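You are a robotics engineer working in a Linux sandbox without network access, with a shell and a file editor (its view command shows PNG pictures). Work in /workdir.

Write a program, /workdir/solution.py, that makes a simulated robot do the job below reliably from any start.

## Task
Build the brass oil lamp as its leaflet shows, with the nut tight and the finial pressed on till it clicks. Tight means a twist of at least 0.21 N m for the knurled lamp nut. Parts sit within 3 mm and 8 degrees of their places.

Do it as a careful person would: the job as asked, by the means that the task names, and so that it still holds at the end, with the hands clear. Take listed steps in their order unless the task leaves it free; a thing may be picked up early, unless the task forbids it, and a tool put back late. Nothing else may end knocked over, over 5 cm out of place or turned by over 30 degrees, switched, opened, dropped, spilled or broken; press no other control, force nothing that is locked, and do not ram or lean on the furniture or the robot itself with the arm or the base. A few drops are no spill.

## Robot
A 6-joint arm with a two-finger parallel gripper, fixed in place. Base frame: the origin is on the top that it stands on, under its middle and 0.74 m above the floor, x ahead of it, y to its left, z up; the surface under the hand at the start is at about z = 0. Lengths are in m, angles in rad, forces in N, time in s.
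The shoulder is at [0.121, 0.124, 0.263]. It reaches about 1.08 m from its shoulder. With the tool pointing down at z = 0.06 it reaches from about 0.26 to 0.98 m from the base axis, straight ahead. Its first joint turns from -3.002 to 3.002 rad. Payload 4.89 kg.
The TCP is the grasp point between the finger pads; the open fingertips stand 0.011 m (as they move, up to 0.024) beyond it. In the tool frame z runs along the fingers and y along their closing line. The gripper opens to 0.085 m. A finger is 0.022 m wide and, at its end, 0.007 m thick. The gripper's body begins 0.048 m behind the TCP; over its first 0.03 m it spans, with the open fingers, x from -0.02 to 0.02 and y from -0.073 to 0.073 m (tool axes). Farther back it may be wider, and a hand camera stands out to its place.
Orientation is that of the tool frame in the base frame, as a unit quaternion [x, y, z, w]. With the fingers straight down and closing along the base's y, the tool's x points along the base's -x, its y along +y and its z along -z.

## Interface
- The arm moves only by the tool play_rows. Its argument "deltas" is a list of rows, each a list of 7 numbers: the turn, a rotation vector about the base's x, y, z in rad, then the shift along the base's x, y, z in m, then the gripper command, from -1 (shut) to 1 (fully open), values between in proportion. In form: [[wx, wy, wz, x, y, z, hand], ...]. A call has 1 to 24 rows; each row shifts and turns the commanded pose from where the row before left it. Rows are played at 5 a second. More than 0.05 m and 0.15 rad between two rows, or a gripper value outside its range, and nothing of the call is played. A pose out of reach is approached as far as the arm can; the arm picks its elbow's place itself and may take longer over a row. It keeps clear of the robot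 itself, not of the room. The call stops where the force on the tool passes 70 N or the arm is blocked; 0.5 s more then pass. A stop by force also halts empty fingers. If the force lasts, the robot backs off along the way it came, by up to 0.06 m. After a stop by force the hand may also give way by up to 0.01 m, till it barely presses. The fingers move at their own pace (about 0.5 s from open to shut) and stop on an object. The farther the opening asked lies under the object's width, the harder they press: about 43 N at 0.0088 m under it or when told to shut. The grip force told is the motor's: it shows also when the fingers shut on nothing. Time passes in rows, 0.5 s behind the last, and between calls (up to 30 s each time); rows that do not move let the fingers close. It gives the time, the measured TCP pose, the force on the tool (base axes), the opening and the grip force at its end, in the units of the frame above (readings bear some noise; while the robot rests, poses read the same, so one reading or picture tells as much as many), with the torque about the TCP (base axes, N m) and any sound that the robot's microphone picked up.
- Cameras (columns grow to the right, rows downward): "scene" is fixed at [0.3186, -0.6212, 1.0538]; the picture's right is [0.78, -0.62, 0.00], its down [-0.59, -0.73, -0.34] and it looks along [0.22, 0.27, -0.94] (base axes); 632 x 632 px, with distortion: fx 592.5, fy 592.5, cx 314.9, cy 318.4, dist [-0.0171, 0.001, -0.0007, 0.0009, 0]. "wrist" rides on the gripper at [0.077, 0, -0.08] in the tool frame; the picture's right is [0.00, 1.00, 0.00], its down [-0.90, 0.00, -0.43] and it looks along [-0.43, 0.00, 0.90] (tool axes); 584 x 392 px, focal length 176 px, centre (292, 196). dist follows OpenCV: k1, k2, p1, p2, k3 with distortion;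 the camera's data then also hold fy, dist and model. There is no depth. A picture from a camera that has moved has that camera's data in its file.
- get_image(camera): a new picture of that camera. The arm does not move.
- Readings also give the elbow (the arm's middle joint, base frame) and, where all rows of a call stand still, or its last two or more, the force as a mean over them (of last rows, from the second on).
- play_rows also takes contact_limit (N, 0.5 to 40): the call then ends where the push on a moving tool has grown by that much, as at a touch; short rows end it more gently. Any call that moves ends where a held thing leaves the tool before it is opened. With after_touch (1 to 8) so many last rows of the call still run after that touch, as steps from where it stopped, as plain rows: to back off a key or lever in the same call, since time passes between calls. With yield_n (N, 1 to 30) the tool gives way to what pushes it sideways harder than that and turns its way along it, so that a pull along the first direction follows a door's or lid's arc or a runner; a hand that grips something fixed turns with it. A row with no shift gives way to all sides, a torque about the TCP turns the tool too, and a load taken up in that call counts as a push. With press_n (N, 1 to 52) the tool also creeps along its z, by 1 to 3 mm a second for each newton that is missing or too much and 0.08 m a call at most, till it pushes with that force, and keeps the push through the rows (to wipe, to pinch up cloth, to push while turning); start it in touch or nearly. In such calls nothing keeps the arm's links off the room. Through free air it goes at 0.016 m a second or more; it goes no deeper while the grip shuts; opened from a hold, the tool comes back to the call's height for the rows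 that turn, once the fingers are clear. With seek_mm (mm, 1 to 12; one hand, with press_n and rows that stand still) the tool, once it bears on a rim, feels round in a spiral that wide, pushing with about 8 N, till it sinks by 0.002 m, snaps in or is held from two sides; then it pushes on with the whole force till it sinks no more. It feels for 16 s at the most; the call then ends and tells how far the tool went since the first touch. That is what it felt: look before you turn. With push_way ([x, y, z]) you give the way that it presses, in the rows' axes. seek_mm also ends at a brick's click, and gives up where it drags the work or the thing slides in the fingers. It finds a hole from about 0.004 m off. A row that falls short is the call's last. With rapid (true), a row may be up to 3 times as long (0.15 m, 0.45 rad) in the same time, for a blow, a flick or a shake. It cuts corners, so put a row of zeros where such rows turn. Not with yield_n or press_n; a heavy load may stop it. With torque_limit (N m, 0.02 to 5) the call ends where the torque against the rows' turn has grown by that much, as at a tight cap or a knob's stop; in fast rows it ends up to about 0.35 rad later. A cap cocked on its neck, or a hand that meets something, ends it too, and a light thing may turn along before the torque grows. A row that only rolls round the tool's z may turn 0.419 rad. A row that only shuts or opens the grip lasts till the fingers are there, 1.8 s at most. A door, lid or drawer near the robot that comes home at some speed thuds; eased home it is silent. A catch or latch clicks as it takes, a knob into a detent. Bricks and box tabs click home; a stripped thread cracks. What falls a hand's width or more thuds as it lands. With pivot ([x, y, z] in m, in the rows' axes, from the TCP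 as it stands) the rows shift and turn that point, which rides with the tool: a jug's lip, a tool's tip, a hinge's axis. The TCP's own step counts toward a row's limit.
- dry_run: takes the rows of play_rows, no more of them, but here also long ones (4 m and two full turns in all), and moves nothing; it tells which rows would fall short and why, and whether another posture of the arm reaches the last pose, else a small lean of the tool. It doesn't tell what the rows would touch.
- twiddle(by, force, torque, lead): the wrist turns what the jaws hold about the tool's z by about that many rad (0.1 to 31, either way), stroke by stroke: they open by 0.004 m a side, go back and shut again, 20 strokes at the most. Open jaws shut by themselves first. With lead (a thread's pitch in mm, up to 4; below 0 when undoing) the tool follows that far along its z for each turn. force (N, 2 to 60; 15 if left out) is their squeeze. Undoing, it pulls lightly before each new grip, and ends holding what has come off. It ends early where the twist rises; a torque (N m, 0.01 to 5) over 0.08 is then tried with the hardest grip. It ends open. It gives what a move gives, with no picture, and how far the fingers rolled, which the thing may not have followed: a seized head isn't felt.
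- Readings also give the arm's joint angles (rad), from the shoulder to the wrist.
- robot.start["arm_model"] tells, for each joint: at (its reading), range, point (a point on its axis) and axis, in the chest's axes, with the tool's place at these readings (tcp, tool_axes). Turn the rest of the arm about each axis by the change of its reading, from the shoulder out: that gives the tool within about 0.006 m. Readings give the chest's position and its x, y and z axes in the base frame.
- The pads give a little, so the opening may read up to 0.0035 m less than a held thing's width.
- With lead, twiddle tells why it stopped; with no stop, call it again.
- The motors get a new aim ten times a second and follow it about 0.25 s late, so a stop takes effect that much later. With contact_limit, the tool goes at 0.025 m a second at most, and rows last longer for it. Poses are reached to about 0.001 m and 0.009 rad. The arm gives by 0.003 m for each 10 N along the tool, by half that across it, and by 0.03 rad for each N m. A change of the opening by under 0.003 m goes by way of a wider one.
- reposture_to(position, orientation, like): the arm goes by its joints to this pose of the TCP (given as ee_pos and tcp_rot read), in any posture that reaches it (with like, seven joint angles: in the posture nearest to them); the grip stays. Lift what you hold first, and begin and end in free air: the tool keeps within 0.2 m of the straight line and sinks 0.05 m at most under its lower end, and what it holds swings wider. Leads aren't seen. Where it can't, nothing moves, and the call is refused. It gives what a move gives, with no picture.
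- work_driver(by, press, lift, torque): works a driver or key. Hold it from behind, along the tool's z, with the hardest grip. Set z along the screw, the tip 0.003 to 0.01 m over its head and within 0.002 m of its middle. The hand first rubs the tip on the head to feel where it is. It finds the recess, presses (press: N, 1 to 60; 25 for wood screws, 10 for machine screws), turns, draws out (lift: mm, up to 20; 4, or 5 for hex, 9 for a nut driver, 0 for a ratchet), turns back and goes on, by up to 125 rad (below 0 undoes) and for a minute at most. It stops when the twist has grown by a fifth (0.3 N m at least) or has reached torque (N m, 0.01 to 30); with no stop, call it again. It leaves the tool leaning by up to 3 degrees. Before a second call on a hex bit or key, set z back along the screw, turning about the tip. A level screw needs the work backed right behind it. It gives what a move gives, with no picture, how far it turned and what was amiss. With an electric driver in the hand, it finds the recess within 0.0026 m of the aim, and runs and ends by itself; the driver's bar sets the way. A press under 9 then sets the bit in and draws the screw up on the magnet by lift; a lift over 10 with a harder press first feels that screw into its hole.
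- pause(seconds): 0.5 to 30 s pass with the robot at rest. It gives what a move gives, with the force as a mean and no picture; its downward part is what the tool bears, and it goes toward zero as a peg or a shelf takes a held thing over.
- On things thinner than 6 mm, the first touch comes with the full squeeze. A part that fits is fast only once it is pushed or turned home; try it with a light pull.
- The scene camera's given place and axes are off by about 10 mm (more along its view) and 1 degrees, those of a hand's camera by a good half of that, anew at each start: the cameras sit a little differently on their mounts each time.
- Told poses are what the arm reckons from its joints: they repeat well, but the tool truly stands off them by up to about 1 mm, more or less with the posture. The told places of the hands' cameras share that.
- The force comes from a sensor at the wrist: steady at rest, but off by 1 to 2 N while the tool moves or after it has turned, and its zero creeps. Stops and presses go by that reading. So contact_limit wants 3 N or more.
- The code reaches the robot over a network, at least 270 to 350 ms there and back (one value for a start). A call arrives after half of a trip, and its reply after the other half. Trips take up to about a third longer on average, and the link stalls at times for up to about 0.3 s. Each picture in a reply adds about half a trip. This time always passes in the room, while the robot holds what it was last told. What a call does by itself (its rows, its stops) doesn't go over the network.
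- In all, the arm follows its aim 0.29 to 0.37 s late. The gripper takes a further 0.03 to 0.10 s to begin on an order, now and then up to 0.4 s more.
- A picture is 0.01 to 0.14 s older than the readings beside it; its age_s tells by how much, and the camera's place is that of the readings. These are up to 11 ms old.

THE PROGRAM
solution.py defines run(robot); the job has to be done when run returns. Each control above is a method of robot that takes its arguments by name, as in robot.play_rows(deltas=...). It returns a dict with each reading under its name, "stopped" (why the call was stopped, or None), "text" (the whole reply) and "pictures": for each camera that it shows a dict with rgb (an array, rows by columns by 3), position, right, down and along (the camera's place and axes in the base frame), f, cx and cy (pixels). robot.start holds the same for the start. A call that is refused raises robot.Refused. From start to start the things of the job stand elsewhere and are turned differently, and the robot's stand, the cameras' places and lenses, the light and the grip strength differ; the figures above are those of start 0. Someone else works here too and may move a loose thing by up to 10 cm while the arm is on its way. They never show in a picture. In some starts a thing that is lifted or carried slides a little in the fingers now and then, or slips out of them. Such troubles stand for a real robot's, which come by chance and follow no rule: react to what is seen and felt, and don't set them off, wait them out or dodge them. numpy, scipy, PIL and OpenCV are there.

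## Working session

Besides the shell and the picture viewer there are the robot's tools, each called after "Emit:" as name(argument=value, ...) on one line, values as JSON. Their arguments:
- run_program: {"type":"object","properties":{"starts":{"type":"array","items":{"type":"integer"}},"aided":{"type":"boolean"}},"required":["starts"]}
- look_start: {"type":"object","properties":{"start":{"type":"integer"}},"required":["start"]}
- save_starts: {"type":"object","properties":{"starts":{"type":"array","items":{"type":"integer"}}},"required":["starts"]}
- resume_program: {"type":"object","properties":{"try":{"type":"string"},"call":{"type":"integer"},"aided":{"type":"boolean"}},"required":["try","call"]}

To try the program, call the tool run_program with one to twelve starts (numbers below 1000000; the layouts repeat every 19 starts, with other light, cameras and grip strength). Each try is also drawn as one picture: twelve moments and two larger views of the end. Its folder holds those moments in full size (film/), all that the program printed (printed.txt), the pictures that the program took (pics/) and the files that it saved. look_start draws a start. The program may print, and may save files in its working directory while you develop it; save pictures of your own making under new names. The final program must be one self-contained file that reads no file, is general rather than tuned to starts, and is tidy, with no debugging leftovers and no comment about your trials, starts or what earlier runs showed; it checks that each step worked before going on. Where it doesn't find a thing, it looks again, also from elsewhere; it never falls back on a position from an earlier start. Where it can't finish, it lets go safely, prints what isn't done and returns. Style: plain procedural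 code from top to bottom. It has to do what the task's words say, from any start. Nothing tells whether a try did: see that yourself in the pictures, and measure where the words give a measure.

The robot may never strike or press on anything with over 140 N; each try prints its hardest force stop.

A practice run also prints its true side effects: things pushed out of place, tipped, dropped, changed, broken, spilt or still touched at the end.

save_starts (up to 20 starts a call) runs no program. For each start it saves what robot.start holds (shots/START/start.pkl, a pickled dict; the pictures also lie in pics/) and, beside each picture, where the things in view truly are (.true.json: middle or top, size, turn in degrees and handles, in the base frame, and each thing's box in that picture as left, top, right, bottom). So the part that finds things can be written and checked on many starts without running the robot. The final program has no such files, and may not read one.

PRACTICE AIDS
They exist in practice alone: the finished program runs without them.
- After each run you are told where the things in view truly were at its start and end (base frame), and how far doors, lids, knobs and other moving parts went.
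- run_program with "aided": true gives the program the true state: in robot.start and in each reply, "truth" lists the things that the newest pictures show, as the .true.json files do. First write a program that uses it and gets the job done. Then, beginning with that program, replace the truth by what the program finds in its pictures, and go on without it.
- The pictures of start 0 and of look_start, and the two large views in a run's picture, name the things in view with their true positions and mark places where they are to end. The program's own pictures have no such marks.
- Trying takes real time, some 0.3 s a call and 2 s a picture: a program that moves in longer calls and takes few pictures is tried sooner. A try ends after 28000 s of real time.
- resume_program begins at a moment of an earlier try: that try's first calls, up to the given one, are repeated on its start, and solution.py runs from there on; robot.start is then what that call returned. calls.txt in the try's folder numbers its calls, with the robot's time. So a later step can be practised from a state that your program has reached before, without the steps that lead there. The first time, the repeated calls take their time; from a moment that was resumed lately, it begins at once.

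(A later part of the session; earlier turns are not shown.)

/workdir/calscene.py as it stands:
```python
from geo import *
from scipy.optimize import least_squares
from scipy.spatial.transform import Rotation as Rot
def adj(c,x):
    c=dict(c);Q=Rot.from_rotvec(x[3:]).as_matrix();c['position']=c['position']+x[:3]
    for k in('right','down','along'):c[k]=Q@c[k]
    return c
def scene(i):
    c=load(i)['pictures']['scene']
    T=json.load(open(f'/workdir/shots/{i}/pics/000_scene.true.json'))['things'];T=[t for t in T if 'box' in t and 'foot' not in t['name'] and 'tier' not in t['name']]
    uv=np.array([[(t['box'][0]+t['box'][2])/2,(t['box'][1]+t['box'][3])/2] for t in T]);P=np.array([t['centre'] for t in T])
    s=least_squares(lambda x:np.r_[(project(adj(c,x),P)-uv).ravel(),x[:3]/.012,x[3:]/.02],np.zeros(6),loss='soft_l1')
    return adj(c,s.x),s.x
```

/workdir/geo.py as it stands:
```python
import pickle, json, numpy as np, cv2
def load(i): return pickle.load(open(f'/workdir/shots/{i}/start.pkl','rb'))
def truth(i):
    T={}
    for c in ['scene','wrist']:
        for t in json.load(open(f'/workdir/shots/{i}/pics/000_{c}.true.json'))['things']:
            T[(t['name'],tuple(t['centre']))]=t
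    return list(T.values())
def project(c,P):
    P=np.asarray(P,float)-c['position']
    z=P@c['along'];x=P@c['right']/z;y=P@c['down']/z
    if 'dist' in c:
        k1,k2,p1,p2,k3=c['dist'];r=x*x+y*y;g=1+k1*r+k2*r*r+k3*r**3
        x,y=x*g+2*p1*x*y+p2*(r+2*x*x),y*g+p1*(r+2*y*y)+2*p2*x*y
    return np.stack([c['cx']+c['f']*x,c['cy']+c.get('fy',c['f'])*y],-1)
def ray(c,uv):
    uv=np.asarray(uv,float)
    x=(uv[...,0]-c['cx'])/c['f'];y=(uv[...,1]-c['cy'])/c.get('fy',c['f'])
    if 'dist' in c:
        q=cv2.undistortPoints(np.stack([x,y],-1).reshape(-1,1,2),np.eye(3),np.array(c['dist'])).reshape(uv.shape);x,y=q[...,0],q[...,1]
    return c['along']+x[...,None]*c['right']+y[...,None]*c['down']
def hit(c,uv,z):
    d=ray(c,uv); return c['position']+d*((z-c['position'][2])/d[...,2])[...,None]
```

View /workdir/v/a.png

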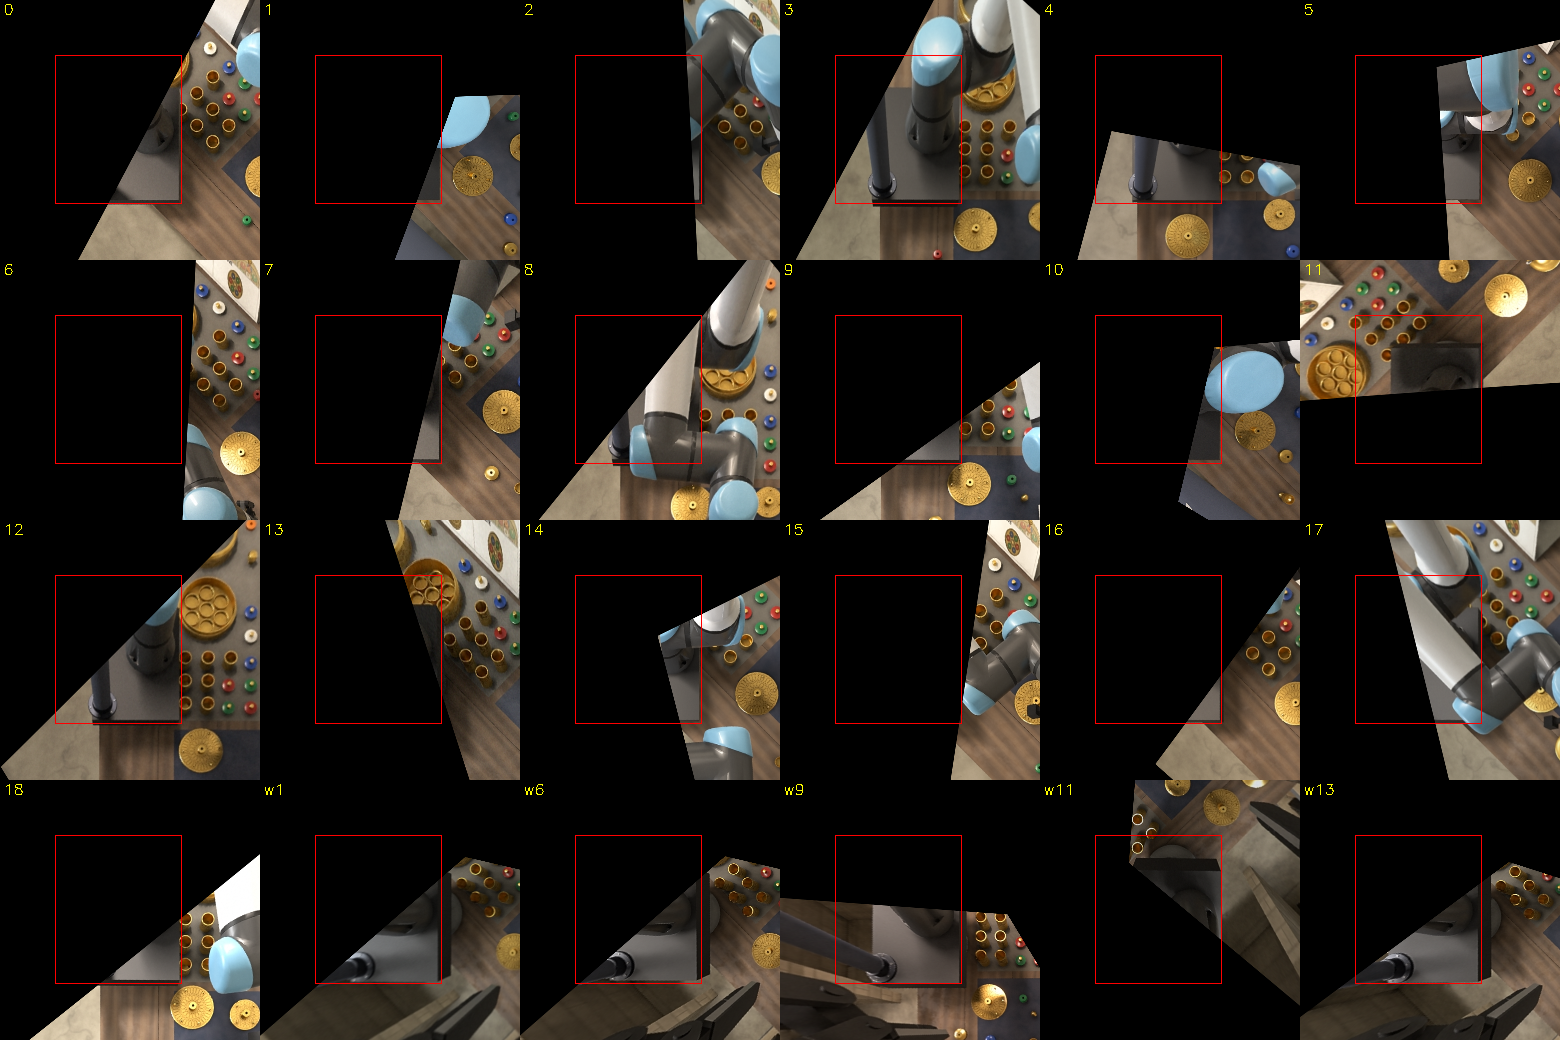

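```bash
cd /workdir
ls runs/005_start0 runs/005_start0/pics | head -40; cat runs/005_start0/pics/$(ls runs/005_start0/pics | grep json | sed -n 3p); echo; head -c 1500 runs/005_start0/calls.txt; cat runs/005_start0/printed.txt | head -c 3500; python - <<'E'
import pickle
L=pickle.load(open('/workdir/runs/005_start0/log.pkl','rb'))
print(L[5]['r']['text']); print(L[5]['r'].keys())
E
```

```text
runs/005_start0:
calls.txt
film
film.png
log.pkl
pics
printed.txt
solution.py

runs/005_start0/pics:
000_scene.json
000_scene.png
000_wrist.json
000_wrist.png
003_wrist.json
003_wrist.png
007_wrist.json
007_wrist.png
009_wrist.json
009_wrist.png
013_wrist.json
013_wrist.png
014_scene.json
014_scene.png
020_wrist.json
020_wrist.png
021_scene.json
021_scene.png
025_wrist.json
025_wrist.png
026_scene.json
026_scene.png
028_scene.json
028_scene.png
031_wrist.json
031_wrist.png
032_scene.json
032_scene.png
033_scene.json
033_scene.png
{"position": [0.4858, 0.0033, 0.0765], "right": [0.4233, 0.906, 0.0016], "down": [0.4403, -0.2073, 0.8735], "along": [0.7918, -0.3691, -0.4867], "f": 175.5, "cx": 292.0, "cy": 196.0, "age_s": 0.029}
1 2.0 s play_rows
2 4.1 s play_rows
3 4.4 s get_image
4 6.7 s play_rows
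5 7.8 s play_rows
6 8.1 s get_image
7 10.3 s play_rows
8 10.6 s get_image
9 13.1 s play_rows
10 14.6 s play_rows
11 14.9 s get_image
12 15.4 s get_image
13 18.5 s play_rows
14 19.7 s play_rows
15 20.8 s play_rows
16 21.9 s play_rows
17 22.2 s get_image
18 22.7 s get_image
19 24.9 s play_rows
20 25.9 s play_rows
21 27.2 s play_rows
22 27.5 s get_image
23 28.0 s get_image
24 29.7 s play_rows
25 30.0 s get_image
26 31.5 s play_rows
27 32.6 s play_rows
28 32.9 s get_image
29 33.4 s get_image
30 33.9 s get_image
31 36.9 s play_rows
32 39.1 s play_rows
33 41.2 s play_rows
34 42.3 s play_rows
35 42.6 s get_image
36 44.9 s play_rows
37 46.4 s play_rows
38 48.1 s play_rows
39 49.6 s play_rows
40 51.3 s play_rows
41 52.4 s play_rows
42 53.5 s play_rows
43 54.7 s play_rows
44 55.0 s get_image
45 55.5 s get_image
46 60.5 s play_rows
47 60.8 s get_image
48 61.4 s get_image
49 63.1 s play_rows
50 63.4 s get_image
51 65.0 s play_rows
52 65.3 s get_image
grip height 0.010798708728148417
down t 6.7 p [0.5832, -0.042, 0.0256] F [-0.4, -0.3, -0.7] T [0.0, -0.11, 0.05] w 0.0619 ff 0.0 stop None {}
shut t 10.3 p [0.5836, -0.0426, 0.0258] F [-1.1, 0.6, -0.6] T [-0.02, -0.12, 0.01] w 0.0451 ff 42.0 stop None {'mean force': [-0.84, 0.16, -0.22]}
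up t 14.6 p [0.584, -0.0429, 0.27] F [-0.2, 0.0, -2.9] T [-0.05, -0.08, -0.01] w 0.0451 ff 40.6 stop None {'mean force': [-0.22, -0.16, -2.53]}
[('wide brass collar', [0.592, -0.046, 0.251], 1, 93.0)]
over t 21.9 p [0.6098, -0.2571, 0.2302] F [-0.5, 0.6, -2.0] T [-0.07, -0.06, -0.01] w 0.0451 ff 42.0 stop None {}
[('wide brass collar', [0.618, -0.26, 0.212], 1, 93.0)]
in0 t 24.9 p [0.6093, -0.2566, 0.2274] F [0.0, 0.2, -2.0] T [-0.03, -0.03, -0.02] w 0.0451 ff 41.1 stop None {}
in1 t 25.9 p [0.6094, -0.2564, 0.2247] F [-0.1, -0.5, -1.4] T [0.07, 0.02, 0.04] w 0.0451 ff 41.2 stop None {}
in2 t 27.2 p [0.6095, -0.2571, 0.2239] F [-1.3, 0.3, -1.1] T [0.0, 0.01, -0.01] w 0.0451 ff 41.5 stop stopped in row 1: the force on the tool changed by as much as was asked; the commanded pose now lies on the row's line, as far along as the tool got {'stopped in row 1': "the force on the tool changed by as much as was asked; the commanded pose now lies on the row's line, as far along as the tool got"}
[('wide brass collar', [0.618, -0.26, 0.205], 2, 93.0)]
open t 29.7 p [0.6097, -0.2571, 0.2241] F [0.5, 0.1, -0.4] T [-0.01, 0.03, -0.02] w 0.0624 ff 0.2 stop None {'mean force': [0.0, 0.07, -0.5], 'heard': 'thud'}
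[('wide brass collar', [0.616, -0.26, 0.033], 0, 92.0)]
[('wide brass collar', [0.616, -0.26, 0.033], 0, 92.0)] [('lamp foot', [0.617, -0.26, 0.1], 0, -45.0)]
 t 39.1 p [0.8501, -0.374, 0.0659] F [0.1, 2.1, 0.5] T [-0.3, -0.02, 0.01] w 0.0557 ff 0.1 stop None {}
down t 42.3 p [0.8501, -0.3741, 0.0346] F [0.5, -0.3, 0.9] T [0.06, 0.07, 0.01] w 0.0557 ff 0.2 stop None {}
shut t 44.9 p [0.8502, -0.3742, 0.0347] F [0.1, -0.6, 0.4] T [0.1, 0.01, 0.02] w 0.0401 ff 42.2 stop None {'mean force': [0.35, -0.54, 0.51]}
up t 49.6 p [0.7497, -0.324, 0.2704] F [0.5, 0.0, -1.8] T [0.02, 0.07, 0.0] w 0.0401 ff 42.4 stop None {'mean force': [0.57, -0.1, -1.63]}
over t 54.7 p [0.6166, -0.2596, 0.2397] F [-0.3, -0.1, -2.5] T [0.03, -0.05, 0.0] w 0.0401 ff 42.4 stop None {}
[('large baluster', [0.617, -0.26, 0.221], 0, 68.0)]
in t 60.5 p [0.6166, -0.2599, 0.1512] F [0.5, 0.6, -1.1] T [-0.11, 0.08, 0.02] w 0.0401 ff 42.8 stop stopped in row 3: the force on the tool changed by as much as was asked; the commanded pose now lies on the row's line, as far along as the tool got {'stopped in row 3': "the force on the tool changed by as much as was asked; the commanded pose now lies on the row's line, as far along as the tool got"}
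[('large baluster', [0.617, -0.26, 0.132], 0, 68.0)]
open t 63.1 p [0.6166, -0.2599, 0.1513] F [-0.1, 0.6, 0.9] T [-0.09, -0.02, 0.02] w 0.0552 ff 0.1 stop None {'mean force': [0.13, 0.41, 0.52]}
time: 63.1
ee_pos: [0.6166, -0.2599, 0.1513]
tcp_rot: [0.217, 0.976, 0.002, 0.001]
wrist_force: [-0.1, 0.6, 0.9]
mean force: [0.13, 0.41, 0.52]
wrist_torque: [-0.09, -0.02, 0.02]
grip_width: 0.0552
finger_force: 0.1
joint angles: [-0.658, 0.476, 0.0, 1.777, 2.255, 1.566, -0.222]
elbow: [0.2181, -0.1141, 0.6412]
joints allow a turn about the tool's z of: [3.142, -2.793]
chest position: [-0.0001, 0.0, 0.2629]
chest axes: [[1.0, 0.0, 0.0], [0.0, 1.0, 0.0], [0.0, 0.0, 1.0]]
[('large baluster', [0.617, -0.26, 0.056], 0, 64.0)]
time: 27.2
ee_pos: [0.6095, -0.2571, 0.2239]
tcp_rot: [0.206, 0.93, -0.067, 0.297]
wrist_force: [-1.3, 0.3, -1.1]
wrist_torque: [0.0, 0.01, -0.01]
grip_width: 0.0451
finger_force: 41.5
joint angles: [-0.728, 0.284, 0.0, 2.183, 3.068, 1.403, -0.239]
elbow: [0.1539, -0.0739, 0.6709]
joints allow a turn about the tool's z of: [3.142, -2.793]
chest position: [-0.0001, 0.0, 0.2629]
chest axes: [[1.0, 0.0, 0.0], [0.0, 1.0, 0.0], [0.0, 0.0, 1.0]]
stopped in row 1: the force on the tool changed by as much as was asked; the commanded pose now lies on the row's line, as far along as the tool got
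dict_keys(['stopped', 'text', 'time', 'ee_pos', 'tcp_rot', 'wrist_force', 'wrist_torque', 'grip_width', 'finger_force', 'joint angles', 'elbow', "joints allow a turn about the tool's z of", 'chest position', 'chest axes', 'stopped in row 1', 'truth'])
```

```bash
cd /workdir; cat > src/a_arm.py <<'E'
"""Build the brass oil lamp.

The hand camera finds the parts and the rod. Each part is taken with its axis upright, lowered to its seat and
only then let go. Low on the rod the hand leans, so that the rod passes beside it.

A stance is (x, y, z, yaw, lean): the place of the TCP, the bearing of the hand's camera side, and how far the
hand leans to that side. The fingers always close along a level line.
"""
from types import SimpleNamespace

import cv2
import numpy as np
from scipy.spatial.transform import Rotation

UP = np.array([0.0, 0.0, 1.0])


def kind(tint, outline, hole, width, waist, tips):
    """Shape of a part, given in mm: rings (radius, height) of its outline, whether it has a hole on top, and the
    width at which, the height at which and the height down to which the fingers take it."""
    outline = np.array(outline) / 1000
    return SimpleNamespace(tint=tint, outline=outline, hole=hole, width=width / 1000, waist=waist / 1000,
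                           tips=tips / 1000, radius=outline[:, 0].max(), height=outline[:, 1].max())


KINDS = {
    "foot": kind("brass", [(61, 0), (61, 10), (30, 23), (12, 26)], False, 122, 5, 2),
    "collar": kind("brass", [(24, 0), (24, 8), (12, 14)], True, 48, 6, 1.5),
    "large baluster": kind("brass", [(12, 0), (17, 5), (20, 13), (20, 19), (17, 27), (12, 32)], True, 40, 16, 6),
    "large tier": kind("brass", [(74, 0), (74, 4), (12, 16)], True, 24, 12, 5.5),
    "cup": kind("brass", [(11, 0), (17, 19), (17.5, 28)], False, 35, 23, 15),
    "red bead": kind("red", [(11, 0), (16, 6), (16, 11), (12, 17)], True, 32, 8.5, 2),
    "small baluster": kind("brass", [(12, 0), (14, 10), (14, 14), (12, 24)], True, 28, 12, 4),
    "small tier": kind("brass", [(52, 0), (52, 4), (12, 16)], True, 24, 12, 6),
    "green bead": kind("green", [(11, 0), (16, 6), (16, 11), (12, 17)], True, 32, 8.5, 3),
    "blue disc": kind("blue", [(21, 0), (21, 7.5), (10, 14)], True, 42, 5, 2),
    "nut": kind("brass", [(11, 0), (15, 3), (15, 13.5)], True, 30, 8, 3),
    "finial": kind("brass", [(8, 0), (11.5, 14), (11, 20), (6, 29), (1, 34)], False, 23, 16, 8),
}
ROD_RADIUS, ROD_TOP = 0.004, 0.2
PINS = {"large tier": (6, 0.058), "small tier": (4, 0.038)}
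PLATE, PIN_TOP = 0.004, 0.013

SHOULDER = np.array([0.06, 0.0, 0.263])
UPPER_ARM, FOREARM, WRIST_SIDE, WRIST_OUT, TOOL_LENGTH = 0.425, 0.392, 0.134, 0.1, 0.242
FULL_OPENING, HALF_FINGER = 0.085, 0.011
FAR = 0.05


class Trouble(Exception):
    """A step that could not be done."""


# ---------------------------------------------------------------- the arm's shape

def unit(vectors):
    return vectors / np.linalg.norm(vectors, axis=-1, keepdims=True)


def bearing(angle):
    return np.stack([np.cos(angle), np.sin(angle), np.zeros_like(angle)], -1)


def wrap(angle):
    return (angle + np.pi) % (2 * np.pi) - np.pi


def attitude(yaw, lean):
    """The tool's axes, as columns."""
    side, cos, sin = bearing(yaw), np.cos(lean)[..., None], np.sin(lean)[..., None]
    x, z = side * cos - UP * sin, -UP * cos - side * sin
    return np.stack([x, np.cross(z, x), z], -1)


def posture(stances):
    """Inverse kinematics: first joint, last joint, whether the stance is in reach, and balls that cover the arm."""
    axes = attitude(stances[:, 3], stances[:, 4])
    x, z = axes[..., 0], axes[..., 2]
    wrist = stances[:, :3] - TOOL_LENGTH * z - SHOULDER
    spread = np.hypot(wrist[:, 0], wrist[:, 1])
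    swing = np.arctan2(wrist[:, 1], wrist[:, 0]) - np.arcsin(np.minimum(WRIST_SIDE / spread, 1))
    ahead, left = bearing(swing), bearing(swing + np.pi / 2)
    out = unit(np.cross(z, left))
    joint = wrist - WRIST_OUT * out
    far, high = (joint * ahead).sum(1), joint[:, 2]
    bend = np.arccos(np.clip((far ** 2 + high ** 2 - UPPER_ARM ** 2 - FOREARM ** 2) / (2 * UPPER_ARM * FOREARM), -1, 1))
    pitch = np.arctan2(far, high) - np.arctan2(FOREARM * np.sin(bend), UPPER_ARM + FOREARM * np.cos(bend))
    roll = np.arctan2((x * np.cross(out, z)).sum(1), -(x * out).sum(1))
    reachable = (bend > 0.2) & (bend < 2.6) & (spread > 0.27) & (abs(roll) < 2.9) & (abs(swing) < 2.9)
    elbow = UPPER_ARM * (ahead * np.sin(pitch)[:, None] + UP * np.cos(pitch)[:, None])
    forearm_end = joint - WRIST_SIDE * left
    links = [(0.5 * elbow + 0.138 * left, elbow + 0.138 * left, 0.07), (elbow, forearm_end, 0.055),
             (0.2 * elbow + 0.8 * forearm_end - 0.02 * left, joint, 0.072), (joint - 0.02 * out, wrist + 0.02 * out, 0.06),
             (wrist - 0.03 * z, wrist + 0.07 * z, 0.055), (wrist + 0.07 * z, wrist + 0.118 * z, 0.044)]
    steps = np.linspace(0, 1, 7)[:, None]
    balls = np.concatenate([a[:, None] + steps * (b - a)[:, None] for a, b, _ in links], 1) + SHOULDER
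    return swing, roll, reachable, balls, np.repeat([radius for _, _, radius in links], len(steps))


def fingertip(opening):
    """How far the fingertips stand beyond the TCP."""
    return np.sqrt(0.0572 ** 2 - (opening / 2 - 0.0053) ** 2) - 0.0324


def block(low, high, step):
    ticks = [np.linspace(a, b, int(np.ceil((b - a) / step)) + 1) for a, b in zip(low, high)]
    return np.stack(np.meshgrid(*ticks), -1).reshape(-1, 3)


def hand_points(opening):
    """Points that fill the hand, in tool axes, each with the room that it needs round it."""
    y, z = opening / 2, fingertip(opening)
    rings = block((0, 0, -0.12), (2 * np.pi, 0, -0.078), 0.25)
    pieces = [(block((-HALF_FINGER, y, z - 0.04), (HALF_FINGER, y + 0.008, z), 0.008), 0.0),
              (block((-0.02, y + 0.002, z - 0.055), (0.02, y + 0.03, z - 0.04), 0.015), 0.002),
              (block((-0.02, 0, -0.078), (0.02, 0.073, -0.048), 0.01)[::2], 0.0),
              (block((-0.02, 0, -0.048), (0.02, 0.01, -0.048), 0.005), -0.003),
              (0.0375 * bearing(rings[:, 0]) + rings[:, 2:] * UP, 0.0),
              (block((-0.052, 0, -0.118), (-0.034, 0.018, -0.075), 0.009), 0.0),
              (block((0.066, 0, -0.112), (0.095, 0.018, -0.075), 0.015), 0.004),
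              (block((0.036, 0, -0.125), (0.07, 0.01, -0.105), 0.02), 0.004)]
    points = np.vstack([piece for piece, _ in pieces])
    room = np.concatenate([np.full(len(piece), need) for piece, need in pieces])
    return np.vstack([points, points * [1, -1, 1]]), np.tile(room, 2)


def clearance(s, stances, opening, skip=None, load=None):
    """The smallest gap between the robot and the room in each stance; -1 where the stance is out of reach."""
    _, _, reachable, balls, radii = posture(stances)
    result = np.full(len(stances), -1.0)
    stances, balls = stances[reachable], balls[reachable]
    hand, room = hand_points(opening)
    if load is not None:
        hand, room = np.vstack([hand, load]), np.r_[room, np.zeros(len(load))]
    hand = stances[:, None, :3] + hand @ attitude(stances[:, 3], stances[:, 4]).transpose(0, 2, 1)
    points = np.concatenate([hand, balls], 1).astype(np.float32)
    x, y, z = np.ascontiguousarray(points.transpose(2, 0, 1))
    gaps = np.where(np.linalg.norm(points - stances[:, None, :3], axis=2) > 0.09, z, FAR).astype(np.float32)
    posts = [(*part.place[:2], KINDS[part.kind].radius, part.place[2] + KINDS[part.kind].height)
             for part in s.parts if part is not skip] + s.posts
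    for post_x, post_y, radius, top in posts:
        near = (abs(x - post_x) < radius + 0.1) & (abs(y - post_y) < radius + 0.1) & (z < top + 0.1)
        beside, above = np.hypot(x[near] - post_x, y[near] - post_y) - radius, z[near] - top
        gap = np.where((beside > 0) & (above > 0), np.hypot(beside, above), np.maximum(beside, above))
        gaps[near] = np.minimum(gaps[near], gap)
    for normals, offsets in s.solids:
        gaps = np.minimum(gaps, np.max([points @ normal - offset for normal, offset in zip(normals, offsets)], 0))
    result[reachable] = np.minimum((gaps - np.r_[room, radii]).min(1, initial=FAR), FAR)
    return result


def solid(axes, origin, low, high):
    """A box with the given axes (rows), as the planes that bound it."""
    normals = np.vstack([axes, -axes])
    return normals.astype(np.float32), (normals @ origin + np.r_[high, np.negative(low)]).astype(np.float32)


# ---------------------------------------------------------------- moving

def tool_pose(s):
    return np.array(s.reply["ee_pos"]), Rotation.from_quat(s.reply["tcp_rot"]).as_matrix()


def present_stance(s):
    position, axes = tool_pose(s)
    return np.r_[position, np.arctan2(axes[0, 1], -axes[1, 1]), np.arctan2(-axes[2, 0], -axes[2, 2])]


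def raised(stance, height):
    return stance + np.array([0, 0, height, 0, 0])


def play(s, rows, **options):
    """Play rows of (turn, shift) with the present grip command; tell whether they all ran."""
    command = float(np.clip(2 * s.command / FULL_OPENING - 1, -1, 1))
    rows = [[float(value) for value in row] + [command] for row in rows]
    for first in range(0, len(rows), 24):
        s.reply = s.robot.play_rows(deltas=rows[first:first + 24], **options)
        if s.reply["stopped"]:
            return False
    return True


def shift(s, offset, step=0.03, **options):
    count = int(np.linalg.norm(offset) / step) + 1
    return play(s, [np.r_[0, 0, 0, offset / count]] * count, **options)


def set_fingers(s, opening):
    s.command = opening
    play(s, [np.zeros(6)] * 2)


def rows_through(s, stances):
    position, axes = tool_pose(s)
    rows = []
    for stance in stances:
        next_axes = attitude(stance[3], stance[4])
        rows.append(np.r_[Rotation.from_matrix(next_axes @ axes.T).as_rotvec(), stance[:3] - position])
        position, axes = stance[:3], next_axes
    return rows


def to_polar(stance):
    """A stance about the first joint's axis, its yaw counted in whole turns as the last joint has it."""
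    swing, roll = posture(stance[None])[:2]
    yaw = swing[0] - roll[0] + np.pi
    x, y = stance[:2] - SHOULDER[:2]
    return np.array([np.hypot(x, y), np.arctan2(y, x), stance[2], yaw + wrap(stance[3] - yaw), stance[4]])


def from_polar(polar):
    return np.c_[SHOULDER[:2] + polar[:, :1] * bearing(polar[:, 1])[:, :2], polar[:, 2:]]


def path_through(corners):
    """Stances, one row apart, through corners in polar form; the hand slows down at each corner."""
    path = []
    for a, b in zip(corners, corners[1:]):
        change = abs(b - a)
        length = np.linalg.norm(change[:3] * [1, max(a[0], b[0]), 1])
        count = int(max(length / 0.04, np.hypot(*change[3:]) / 0.13))
        if length + change[3:].sum() > 0.002:
            steps = np.r_[np.arange(1, count + 2) / (count + 1), 1]
            path.append(from_polar(a + steps[:, None] * (b - a)))
    return np.vstack(path) if path else from_polar(corners[-1][None])


def lifted(polar, height):
    """The polar stance at no less than this height, drawn in as far as the reach demands."""
    trials = np.tile(np.r_[polar[:2], max(height, polar[2]), polar[3:]], (40, 1))
    trials[:, 0] -= np.arange(40) * 0.005
    return trials[posture(from_polar(trials))[2].argmax()]


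def travel(s, goal, opening=None):
    """Go to a stance by the lowest way that is clear."""
    start, end = to_polar(present_stance(s)), to_polar(goal)
    width = max(s.reply["grip_width"], opening or 0)
    enough = min(0.025, 0.8 * clearance(s, np.array([present_stance(s), goal]), width, s.held, s.load).min())
    ways = [[start, end]] + [[start, lifted(start, height), lifted(end, height), end]
                             for height in (0.0, 0.12, 0.19, 0.26, 0.32, 0.4)[1:]]
    for _ in range(60):
        scatter = s.random.uniform(-1, 1, (2, 5)) * [0.12, 0.2, 0, 0, 0]
        heights = s.random.uniform(0.1, 0.42, 2)
        ways.append([start, lifted(start + scatter[0], heights[0]), lifted(end + scatter[1], heights[1]), end])
    best_gap, best = -1, None
    for corners in ways:
        path = path_through(corners)
        gap = clearance(s, path, width, s.held, s.load).min()
        if gap > best_gap:
            best_gap, best = gap, path
        if gap >= max(enough, 0.002):
            break
    if best_gap < 0:
        raise Trouble("no clear way for the arm")
    s.command = s.command if opening is None else opening
    if not play(s, rows_through(s, best)):
        raise Trouble(f"the arm was stopped on its way ({s.reply['stopped']})")


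def settle(s, goal, within=0.0003):
    """Close in on a nearby stance. The joints stick on small steps, so each correction rides on a short lift."""
    for _ in range(5):
        row = rows_through(s, [goal])[0]
        if np.linalg.norm(row[3:5]) < within and abs(row[5]) < 2 * within and np.linalg.norm(row[:3]) < 0.01:
            return
        side = unit(np.cross(UP, goal[:3] - SHOULDER))
        lift = np.r_[0, 0, 0, 0.006 * UP + 0.003 * side]
        count = int(max(np.linalg.norm(row[3:]) / 0.03, np.linalg.norm(row[:3]) / 0.1)) + 1
        play(s, [lift] + [row / count] * count + [-lift / 2] * 2)


# ---------------------------------------------------------------- choosing how to hold a part

YAWS = np.radians(np.arange(0, 360, 7.5))
LEANS = np.radians([0, 6, 12, 18, 24, 30, 36, 39, 42, 46, 50])


def holding_stances(name, place, yaws, lean):
    """Stances in which the middle of the pads meets the waist of a part whose underside is at `place`."""
    shape = KINDS[name]
    cos, sin, tip = np.cos(lean), np.sin(lean), fingertip(shape.width)
    rise = shape.waist - shape.tips
    near = rise * sin / cos
    far = min(rise * cos / max(sin, 1e-6), 2 * HALF_FINGER / cos - near)
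    along = HALF_FINGER * cos - tip * sin + (near - far) / 2
    height = HALF_FINGER * sin + tip * cos + shape.tips
    return np.c_[place - along * bearing(yaws) + height * UP, yaws, np.full(len(yaws), lean)]


def best_holds(s, part, place, opening, rises, leans=LEANS):
    """For each lean: the stance with most room for holding the part at `place` and straight above, and that room."""
    holds = []
    for lean in leans:
        stances = holding_stances(part.kind, place, YAWS, lean)
        gaps = clearance(s, stances, opening, part)
        for rise in rises:
            free = gaps > 0
            gaps[free] = np.minimum(gaps[free], clearance(s, raised(stances[free], rise), opening, part))
        scores = np.minimum(gaps, 0.008) + 0.1 * np.minimum(gaps, 0.03) - 0.0008 * abs(posture(stances)[1])
        holds.append((gaps[scores.argmax()], stances[scores.argmax()]))
    return holds
E
cat > src/dev.py <<'E'


import json, pickle, os, time
class Proxy:
    def __init__(s, robot, first=0):
        s._r=robot; s.start=robot.start; s.Refused=robot.Refused; s.n=first; s.f=open('log.jsonl','w'); s.tag=''
    def __getattr__(s, name):
        def call(**kw):
            r=getattr(s._r,name)(**kw); s.n+=1
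            d={k:v for k,v in r.items() if k not in('pictures','text','chest position','chest axes','elbow')}
            if name not in('play_rows','get_image') or any(k in kw for k in('press_n','yield_n','seek_mm')): d['text']=r['text']
            s.f.write(json.dumps(dict(n=s.n,call=name,tag=s.tag,kw={k:(np.sum(v,0).round(4).tolist()+[len(v)] if k=='deltas' else v) for k,v in kw.items()},r=d),default=str)+'\n'); s.f.flush()
            return r
        return call
def brief(s,tag=''):
    r=s.reply
    print(s.robot.n,tag,'t',r['time'],'p',r['ee_pos'],'F',r.get('mean force',r['wrist_force']),'w',r['grip_width'],'STOP' if r['stopped'] else '',r.get('heard',''))
def save(s):
    pickle.dump({k:v for k,v in vars(s).items() if k not in('robot','reply')},open(f'state{s.robot.n}.pkl','wb'))
E
cat > exp7.py <<'E'
def things(s,cam='wrist',tag=''):
    s.robot.tag=tag; r=s.robot.get_image(camera=cam); s.robot.tag=''; return r['truth']
TN={'collar':'collar','large baluster':'large bal','large tier':'large lamp','cup':'oil cup','red bead':'red en','small baluster':'small bal','small tier':'small lamp','green bead':'green','blue disc':'blue','nut':'nut','finial':'finial','foot':'foot'}
def true(s,name,near,tag):
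    T=[t for t in things(s,'wrist',tag) if TN[name] in t['name']]
    if not T: print('  not in truth',name); return None
    return min(T,key=lambda t:np.linalg.norm(np.array(t['centre'])-near))
def take(s,part,place,top):
    K=KINDS[part.kind]; t0=time.process_time()
    a=best_holds(s,part,part.place,K.width+.016,[.03,.08]); b=best_holds(s,part,place,K.width+.008,[.02,.05,top-place[2]+.035])
    k=np.argmax([min(x[0],y[0],.005)+.1*min(x[0],y[0],.02)-.002*l for x,y,l in zip(a,b,LEANS)])
    print('==',part.kind,'lean',np.degrees(LEANS[k]).round(),'gaps',round(a[k][0],4),round(b[k][0],4),'yaws',np.degrees([a[k][1][3],b[k][1][3]]),'cpu',round(time.process_time()-t0,1))
    g=a[k][1]; travel(s,raised(g,.08),K.width+.016)
    t=true(s,part.kind,part.place,'hover '+part.kind)
    if t and np.linalg.norm(np.array(t['centre'][:2])-part.place[:2])>.0006: print('  moved',t['centre'],part.place); part.place=np.r_[t['centre'][:2],0]
    g=holding_stances(part.kind,part.place,g[3:4],g[4])[0]
    settle(s,raised(g,.035)); things(s,tag='near '+part.kind)
    shift(s,-.035*UP,contact_limit=6); set_fingers(s,0); brief(s,'shut'); print('  err',((present_stance(s)-g)*1000).round(1))
    things(s,tag='shut '+part.kind)
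    p,R=tool_pose(s); inhand=R.T@(part.place-p); inhand[1]=0
    shift(s,.08*UP); s.held=part
    ring=block((0,0,0),(2*np.pi,0,K.height),.3); s.load=inhand+(K.radius*bearing(ring[:,0])+ring[:,2:]*UP)@R
    y=b[k][1]; R=attitude(y[3],y[4]); y=np.r_[place-R@inhand,y[3:]]
    travel(s,raised(y,top-place[2]+.03)); things(s,tag='above '+part.kind)
    n=s.robot.n; settle(s,raised(y,top-place[2]+.003)); print('  settle calls',s.robot.n-n,((present_stance(s)-y)*1000).round(1)[[0,1,3,4]])
    play(s,[np.zeros(6)]*3); brief(s,'over'); t=true(s,part.kind,place+.1*UP,'over '+part.kind); print('  ',t and (t['centre'],t['tilt']),place)
    return y
def lower(s,part,y,drop=0):
    for k in range(3):
        z=tool_pose(s)[0][2]; ok=shift(s,(y[2]-.003+drop-z)*UP,step=.01,contact_limit=5); play(s,[np.zeros(6)]*3); brief(s,'down'); left=tool_pose(s)[0][2]-y[2]; print('   left',round(left*1000,1),((present_stance(s)-y)*1000).round(1)[:2])
        if ok or left<.002+drop: return True
    return False
def release(s,part,place,top):
    things(s,tag='seated '+part.kind)
    set_fingers(s,KINDS[part.kind].width+.008); brief(s,'open'); s.held=s.load=None; part.place=place
    shift(s,max(top-place[2]+.02,.05)*UP); t=true(s,part.kind,place,'after '+part.kind); print('  ',t and (t['centre'],t['tilt'],t['yaw'])); save(s); return t
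def setup(robot):
    s=SimpleNamespace(robot=Proxy(robot),reply=robot.start,command=.085,held=None,load=None,random=np.random.default_rng(0))
    P=dict(zip(['green bead','blue disc','nut','collar','red bead','small baluster','large baluster','finial','large tier','small tier','foot'],[(.3668,-.2462),(.5426,-.1633),(.6596,-.0879),(.591,-.046),(.729,-.162),(.792,-.222),(.85,-.374),(.929,-.446),(.435,-.095),(.517,.095),(.617,-.26)]))
    cups=[(.757,-.676),(.882,-.507),(.751,-.45),(.633,-.578),(.808,-.295),(.746,-.367),(.613,-.413),(.637,-.141),(.489,-.37),(.519,-.524)]
    s.parts=[SimpleNamespace(kind=k,place=np.r_[p,0]) for k,p in list(P.items())+[('cup',c) for c in cups]]
    s.rod=np.array([.6166,-.26,0]); s.posts=[(*s.rod[:2],ROD_RADIUS,ROD_TOP)]
    ax=np.array([[.707,-.707,0],[.707,.707,0],[0,0,1]]);o=np.array([.46,.16,0])
    s.solids=[solid(np.eye(3),np.zeros(3),(-.12,-.23,0),(.165,.14,.105)),solid(ax,o,(.13,.02,0),(.6,.3,.27)),solid(ax,o,(-1,-.4,0),(-.02,.3,.06)),solid(ax,o,(-2,.22,0),(2,1,2)),solid(ax,o,(.3,-2,0),(2,-.64,2))]
    return s
def run(robot):
    s=setup(robot); z=.026
    get=lambda n:[p for p in s.parts if p.kind==n and p.place[2]==0][0]
    for name in ['collar','large baluster','large tier','red bead','small baluster','small tier','green bead','blue disc']:
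        part=get(name); place=s.rod+z*UP
        y=take(s,part,place,ROD_TOP) if name!='green bead' else take(s,part,place+.014*UP,ROD_TOP)
        if not lower(s,part,y): save(s); return
        t=release(s,part,place,ROD_TOP)
        if name in PINS:
            n,r=PINS[name]; ang=np.radians(t['yaw']+180/n)+np.arange(n)*2*np.pi/n
            az=np.arctan2(s.rod[1],s.rod[0]-.06)
            for dy in (0,1.5):
                yaw=az+np.pi+dy; travel(s,np.r_[s.rod-.06*bearing(yaw)+.24*UP,yaw,0]); t=true(s,name,place,'tier '+name)
            for k in np.argsort(np.cos(ang-az)):
                a=np.radians(t['yaw']+180/n)+k*2*np.pi/n
                cup=get('cup'); pl=s.rod+r*bearing(a)+(z+PLATE)*UP
                y=take(s,cup,pl,z+PIN_TOP)
                if not lower(s,cup,y): save(s); return
                release(s,cup,pl,z+PIN_TOP)
                t=true(s,name,place,'tier2') or t; print('   tier',t['centre'],t['yaw'],t['tilt'])
        z+=KINDS[name].height
E
cat src/a_arm.py src/dev.py exp7.py > solution.py
cat > mock.py <<'E'
import numpy as np,sys,runpy,os
from geo import load,truth
from scipy.spatial.transform import Rotation as Rot
class Mock:
    Refused=KeyError
    def __init__(s,i):
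        s.start=load(i);s.start['truth']=truth(i);s.p=np.array(s.start['ee_pos']);s.R=Rot.from_quat(s.start['tcp_rot']);s.t=0
    def play_rows(s,deltas,**k):
        assert 1<=len(deltas)<=24
        for d in deltas:
            assert np.linalg.norm(d[:3])<=.15 and np.linalg.norm(d[3:6])<=.05,d
            s.p=s.p+d[3:6];s.R=Rot.from_rotvec(d[:3])*s.R;s.t+=.2
        s.t+=.9
        return dict(s.start,time=round(s.t,1),ee_pos=s.p.round(4).tolist(),tcp_rot=list(s.R.as_quat()),grip_width=max(.03,(d[6]+1)/2*.085),stopped=None)
    def get_image(s,camera): return dict(s.start,truth=[t for t in s.start['truth'] if 'tier' in t['name']])
os.makedirs('/tmp/mock',exist_ok=True);os.chdir('/tmp/mock')
runpy.run_path('/workdir/solution.py')['run'](Mock(0))
print('ok')
E
python -c "
from calscene import *
c,x=scene(0); print(hit(c,np.array([397,411.]),.014))"; time python mock.py | grep -E "==|ok|Err"; tail -1 /tmp/mock/log.jsonl | head -c 100
```

```text
[ 0.52830093 -0.51860233  0.014     ]
== collar lean 36.0 gaps 0.0145 0.0028 yaws [157.5 142.5] cpu 0.6
== large baluster lean 39.0 gaps 0.022 0.007 yaws [247.5 142.5] cpu 0.5
== large tier lean 36.0 gaps 0.0325 0.0056 yaws [ 97.5 142.5] cpu 0.5
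== cup lean 12.0 gaps 0.048 0.004 yaws [135.  142.5] cpu 0.5
== cup lean 12.0 gaps 0.0283 0.004 yaws [157.5 142.5] cpu 0.5
== cup lean 0.0 gaps 0.0364 0.004 yaws [135. 105.] cpu 0.8
== cup lean 0.0 gaps 0.0451 0.004 yaws [127.5 172.5] cpu 0.6
== cup lean 0.0 gaps 0.0255 0.004 yaws [172.5 142.5] cpu 0.7
== cup lean 0.0 gaps 0.0308 0.004 yaws [ 97.5 142.5] cpu 0.7
== red bead lean 18.0 gaps -0.0 -0.0007 yaws [180.  142.5] cpu 0.7
== small baluster lean 24.0 gaps 0.0184 0.0059 yaws [262.5 142.5] cpu 0.7
== small tier lean 12.0 gaps 0.0163 0.0082 yaws [165.  142.5] cpu 0.7
== cup lean 0.0 gaps 0.0165 0.004 yaws [135.  157.5] cpu 0.9
== cup lean 0.0 gaps 0.0123 0.004 yaws [105. 135.] cpu 0.8
== cup lean 0.0 gaps 0.032 0.004 yaws [ 90. 135.] cpu 0.9
== cup lean 0.0 gaps 0.0172 0.004 yaws [120.  157.5] cpu 0.7
== green bead lean 36.0 gaps 0.0295 0.0061 yaws [ 75.  142.5] cpu 0.9
== blue disc lean 18.0 gaps 0.0277 0.0057 yaws [142.5 142.5] cpu 1.1
ok
{"n": 361, "call": "get_image", "tag": "after blue disc", "kw": {"camera": "wrist"}, "r": {"stopped"
real	0m16.446s
user	0m15.300s
sys	0m1.306s
```

```bash
cd /workdir; python - <<'E'
s=open('src/a_arm.py').read()
s=s.replace('''    posts = [(*part.place[:2], KINDS[part.kind].radius, part.place[2] + KINDS[part.kind].height)
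             for part in s.parts if part is not skip] + s.posts
''','''    posts = [(*part.place[:2], KINDS[part.kind].radius,
              part.place[2] + (PIN_TOP if part.kind in PINS else KINDS[part.kind].height))
             for part in s.parts if part is not skip] + s.posts
''').replace("False, 35, 23, 15)","False, 35, 24, 17)")
open('src/a_arm.py','w').write(s)
s=open('exp7.py').read()
s=s.replace("(.519,-.524)","(.528,-.519)").replace("solid(ax,o,(.13,.02,0),(.6,.3,.27))","solid(Rotation.from_rotvec([.524,0,0]).as_matrix()@ax,o+.02*ax[1],(.13,0,-.1),(.6,.2,.31))")
open('exp7.py','w').write(s)
E
cat src/a_arm.py src/dev.py exp7.py > solution.py;python mock.py | grep -E "==|ok|Err" | grep -v "cup"
```

```text
== collar lean 36.0 gaps 0.0193 0.0028 yaws [150.  142.5] cpu 0.7
== large baluster lean 39.0 gaps 0.022 0.007 yaws [247.5 142.5] cpu 0.6
== large tier lean 36.0 gaps 0.0325 0.0056 yaws [ 97.5 142.5] cpu 0.5
== red bead lean 36.0 gaps 0.0094 0.0057 yaws [127.5 142.5] cpu 0.8
== small baluster lean 24.0 gaps 0.0282 0.0059 yaws [270.  142.5] cpu 0.7
== small tier lean 0.0 gaps 0.0339 0.007 yaws [172.5 142.5] cpu 0.7
== green bead lean 36.0 gaps 0.0295 0.0061 yaws [ 75.  142.5] cpu 0.8
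== blue disc lean 18.0 gaps 0.0277 0.0057 yaws [142.5 142.5] cpu 1.0
ok
```

Emit:
run_program(starts=[0], aided=true)

```text
start 0: the program ran to its end; ended at 43 s after 27 calls; force stops 0; side effects: lamp collar is still touched; picture: runs/009_start0/film.png
truly, at the start (base frame, m): lamp foot middle [0.617, -0.26, 0.1], turned -45.0 degrees; wide brass collar middle [0.591, -0.046, 0.007], turned 96.0 degrees; large baluster middle [0.85, -0.374, 0.016], turned 67.0 degrees; large lamp tier middle [0.435, -0.095, 0.008], turned -42.0 degrees; oil cup middle [0.808, -0.295, 0.014], turned 137.0 degrees; oil cup middle [0.757, -0.676, 0.014], turned -58.0 degrees; oil cup middle [0.613, -0.413, 0.014], turned 125.0 degrees; oil cup middle [0.489, -0.37, 0.014], turned 88.0 degrees; oil cup middle [0.633, -0.578, 0.014], turned -145.0 degrees; oil cup middle [0.751, -0.45, 0.014], turned -72.0 degrees; red enamel bead middle [0.729, -0.162, 0.009], turned -81.0 degrees; small baluster middle [0.792, -0.222, 0.012], turned 155.0 degrees; small lamp tier middle [0.517, 0.095, 0.008], turned -35.0 degrees; oil cup middle [0.637, -0.141, 0.014], turned -5.0 degrees; oil cup middle [0.746, -0.367, 0.014], turned -115.0 degrees; oil cup middle [0.882, -0.507, 0.014], turned -158.0 degrees
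truly, at the end (base frame, m): lamp foot middle [0.617, -0.26, 0.1], turned -45.0 degrees; wide brass collar middle [0.618, -0.261, 0.204], turned 80.0 degrees; large baluster middle [0.85, -0.374, 0.016], turned 67.0 degrees; large lamp tier middle [0.435, -0.095, 0.008], turned -42.0 degrees; oil cup middle [0.808, -0.295, 0.014], turned 137.0 degrees; oil cup middle [0.757, -0.676, 0.014], turned -58.0 degrees; oil cup middle [0.613, -0.413, 0.014], turned 125.0 degrees; oil cup middle [0.489, -0.37, 0.014], turned 88.0 degrees; oil cup middle [0.633, -0.578, 0.014], turned -145.0 degrees; oil cup middle [0.751, -0.45, 0.014], turned -72.0 degrees; red enamel bead middle [0.729, -0.162, 0.009], turned -81.0 degrees; small baluster middle [0.792, -0.222, 0.012], turned 155.0 degrees; small lamp tier middle [0.517, 0.095, 0.008], turned -35.0 degrees; oil cup middle [0.637, -0.141, 0.014], turned -5.0 degrees; oil cup middle [0.746, -0.367, 0.014], turned -115.0 degrees; oil cup middle [0.882, -0.507, 0.014], turned -158.0 degrees
== collar lean 36.0 gaps 0.0193 0.0028 yaws [150.  142.5] cpu 0.7
10 shut t 17.2 p [0.5866, -0.0435, 0.0272] F [-0.22, 0.39, 2.11] w 0.0456  
  err [ 0.2 -0.1  1.7 -2.2 -2.6]
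  settle calls 5 [ 1.  -0.4 -0.8 -1. ]
20 over t 33.5 p [0.6135, -0.2573, 0.2304] F [0.32, 0.38, -1.84] w 0.0451  
   ([0.62, -0.262, 0.211], 2) [ 0.6166 -0.26    0.026 ]
23 down t 36.9 p [0.6127, -0.2569, 0.2266] F [0.06, -0.23, -0.36] w 0.0451  
   left 173.4 [ 0.2 -0. ]
25 down t 39.8 p [0.6127, -0.2572, 0.2258] F [-1.46, 0.92, -1.48] w 0.0449  
   left 172.6 [ 0.2 -0.3]
27 down t 42.6 p [0.6122, -0.2569, 0.2246] F [-1.49, 1.02, -1.66] w 0.0449  
   left 171.4 [-0.3 -0. ]
```

```bash
cd /workdir; cat > lg.py <<'E'
import json,sys
a,b=int(sys.argv[2]),int(sys.argv[3]); key=sys.argv[4] if len(sys.argv)>4 else None
for l in open(f'/workdir/runs/{sys.argv[1]}/log.jsonl'):
    d=json.loads(l); r=d['r']
    if not a<=d['n']<=b: continue
    if d['call']=='get_image': print(d['n'],'pic',d['tag'],[(t['centre'],t['tilt']) for t in r.get('truth',[]) if key and key in t['name']][:3])
    else:
        kw=dict(d['kw']); dl=kw.pop('deltas',None)
        print(d['n'],r['time'],[round(x*1000,1) for x in dl[3:6]]+[dl[7]] if dl else d['call'],kw or '','p',[round(x*1000,1) for x in r['ee_pos']],'F',r.get('mean force',r['wrist_force']),'w',round(r['grip_width']*1000,1),(r['stopped'] or '')[:60],r.get('heard',''))
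E
python lg.py 009_start0 1 30 collar
```

```text
1 3.1 [62.8, 37.1, -211.6, 8]  p [586.0, -43.9, 106.0] F [0.1, -2.2, -1.0] w 64.1  
2 pic hover collar [([0.591, -0.046, 0.007], 0)]
3 5.5 [0.4, 0.5, -45.5, 5]  p [586.2, -42.7, 60.3] F [0.0, -1.4, -1.8] w 64.1  
4 7.2 [0.2, -0.7, 0.2, 4]  p [587.0, -43.3, 60.6] F [0.1, -1.8, -1.7] w 64.1  
5 8.9 [-0.6, -0.1, -0.1, 4]  p [586.1, -43.6, 60.9] F [-0.3, -2.0, -1.3] w 64.1  
6 10.6 [0.3, 0.2, -0.4, 4]  p [586.3, -43.1, 59.5] F [-0.3, -2.1, -1.6] w 64.1  
7 12.3 [0.1, -0.3, 1.0, 4]  p [587.0, -43.6, 60.8] F [-0.5, -1.8, -1.2] w 64.1  
8 pic near collar [([0.591, -0.046, 0.007], 0)]
9 15.1 [0.0, 0.0, -35.0, 2] {'contact_limit': 6} p [586.8, -43.3, 25.3] F [0.0, 0.1, 0.1] w 64.1  
10 17.2 [0.0, 0.0, 0.0, 2]  p [586.6, -43.5, 27.2] F [-0.22, 0.39, 2.11] w 45.6  
11 pic shut collar [([0.593, -0.047, 0.007], 1)]
12 19.1 [0.0, 0.0, 80.0, 3]  p [586.8, -43.7, 106.2] F [-0.1, 0.0, -2.3] w 45.1  
13 22.9 [25.7, -213.2, 151.0, 14]  p [612.9, -256.9, 257.2] F [-0.2, 0.1, -2.1] w 45.1  
14 pic above collar [([0.619, -0.261, 0.237], 2)]
15 25.1 [-0.4, 0.0, -27.0, 4]  p [612.0, -256.6, 230.1] F [-0.2, -0.1, -1.3] w 45.1  
16 26.8 [0.5, -0.3, 0.1, 4]  p [613.0, -257.4, 230.0] F [0.3, 0.2, -2.5] w 45.1  
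17 28.5 [-0.5, 0.5, 0.2, 4]  p [612.5, -257.2, 230.5] F [0.3, -0.2, -1.6] w 45.1  
18 30.2 [0.0, 0.3, -0.3, 4]  p [612.1, -256.4, 230.0] F [0.3, 0.3, -2.4] w 45.1  
19 32.0 [0.4, -0.5, 0.2, 4]  p [613.5, -257.3, 230.4] F [0.3, 0.3, -1.7] w 45.1  
20 33.5 [0.0, 0.0, 0.0, 3]  p [613.5, -257.3, 230.4] F [0.32, 0.38, -1.84] w 45.1  
21 pic over collar [([0.62, -0.262, 0.211], 2)]
22 35.4 [0.0, 0.0, -180.2, 19] {'contact_limit': 5} p [613.9, -257.6, 226.8] F [0.3, -0.5, -0.2] w 45.1 stopped in row 2: the force on the tool changed by as much a 
23 36.9 [0.0, 0.0, 0.0, 3]  p [612.7, -256.9, 226.6] F [0.06, -0.23, -0.36] w 45.1  
24 38.3 [0.0, 0.0, -176.4, 18] {'contact_limit': 5} p [612.5, -257.0, 225.7] F [-0.7, 0.4, -2.6] w 44.9 stopped in row 2: the force on the tool changed by as much a 
25 39.8 [0.0, 0.0, 0.0, 3]  p [612.7, -257.2, 225.8] F [-1.46, 0.92, -1.48] w 44.9  
26 41.1 [0.0, 0.0, -175.6, 18] {'contact_limit': 5} p [612.2, -256.9, 224.5] F [-1.5, 1.2, -1.6] w 44.9 stopped in row 1: the force on the tool changed by as much a 
27 42.6 [0.0, 0.0, 0.0, 3]  p [612.2, -256.9, 224.6] F [-1.49, 1.02, -1.66] w 44.9  
```

```bash
cd /workdir; cat > show.py <<'E'
import sys,numpy as np,cv2,json
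from PIL import Image
run=sys.argv[1]; x0,y0,x1,y1,k=map(float,sys.argv[2].split(','));x0,y0,x1,y1=map(int,(x0,y0,x1,y1))
tags={}
try:
    for l in open(f'/workdir/runs/{run}/log.jsonl'):
        d=json.loads(l)
        if d['call']=='get_image': tags[d['n']]=d['tag']
except Exception: pass
ns=[]
for a in sys.argv[3:]: ns+=[int(a)] if a.isdigit() else [n for n,t in tags.items() if t.startswith(a)]
ims=[]
for n in ns:
    im=np.array(Image.open(f'/workdir/runs/{run}/pics/{n:03d}_wrist.png').convert('RGB'))[y0:y1,x0:x1]
    im=cv2.resize(im,None,fx=k,fy=k,interpolation=cv2.INTER_CUBIC);cv2.putText(im,f'{n} {tags.get(n,"")}',(3,14),0,.45,(255,255,0));ims.append(im)
c=min(len(ims),max(1,1600//ims[0].shape[1]))
while len(ims)%c: ims.append(ims[0]*0)
Image.fromarray(np.vstack([np.hstack(ims[k:k+c]) for k in range(0,len(ims),c)])).save('/workdir/v/a.png')
E
python show.py 009_start0 212,130,372,290,2.5 8 11 14 21
```

```text
Traceback (most recent call last):
  File "/workdir/show.py", line 14, in <module>
    im=np.array(Image.open(f'/workdir/runs/{run}/pics/{n:03d}_wrist.png').convert('RGB'))[y0:y1,x0:x1]
                ~~~~~~~~~~^^^^^^^^^^^^^^^^^^^^^^^^^^^^^^^^^^^^^^^^^^^^^^^
FileNotFoundError: [Errno 2] No such file or directory: '/workdir/runs/009_start0/pics/008_wrist.png'
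```

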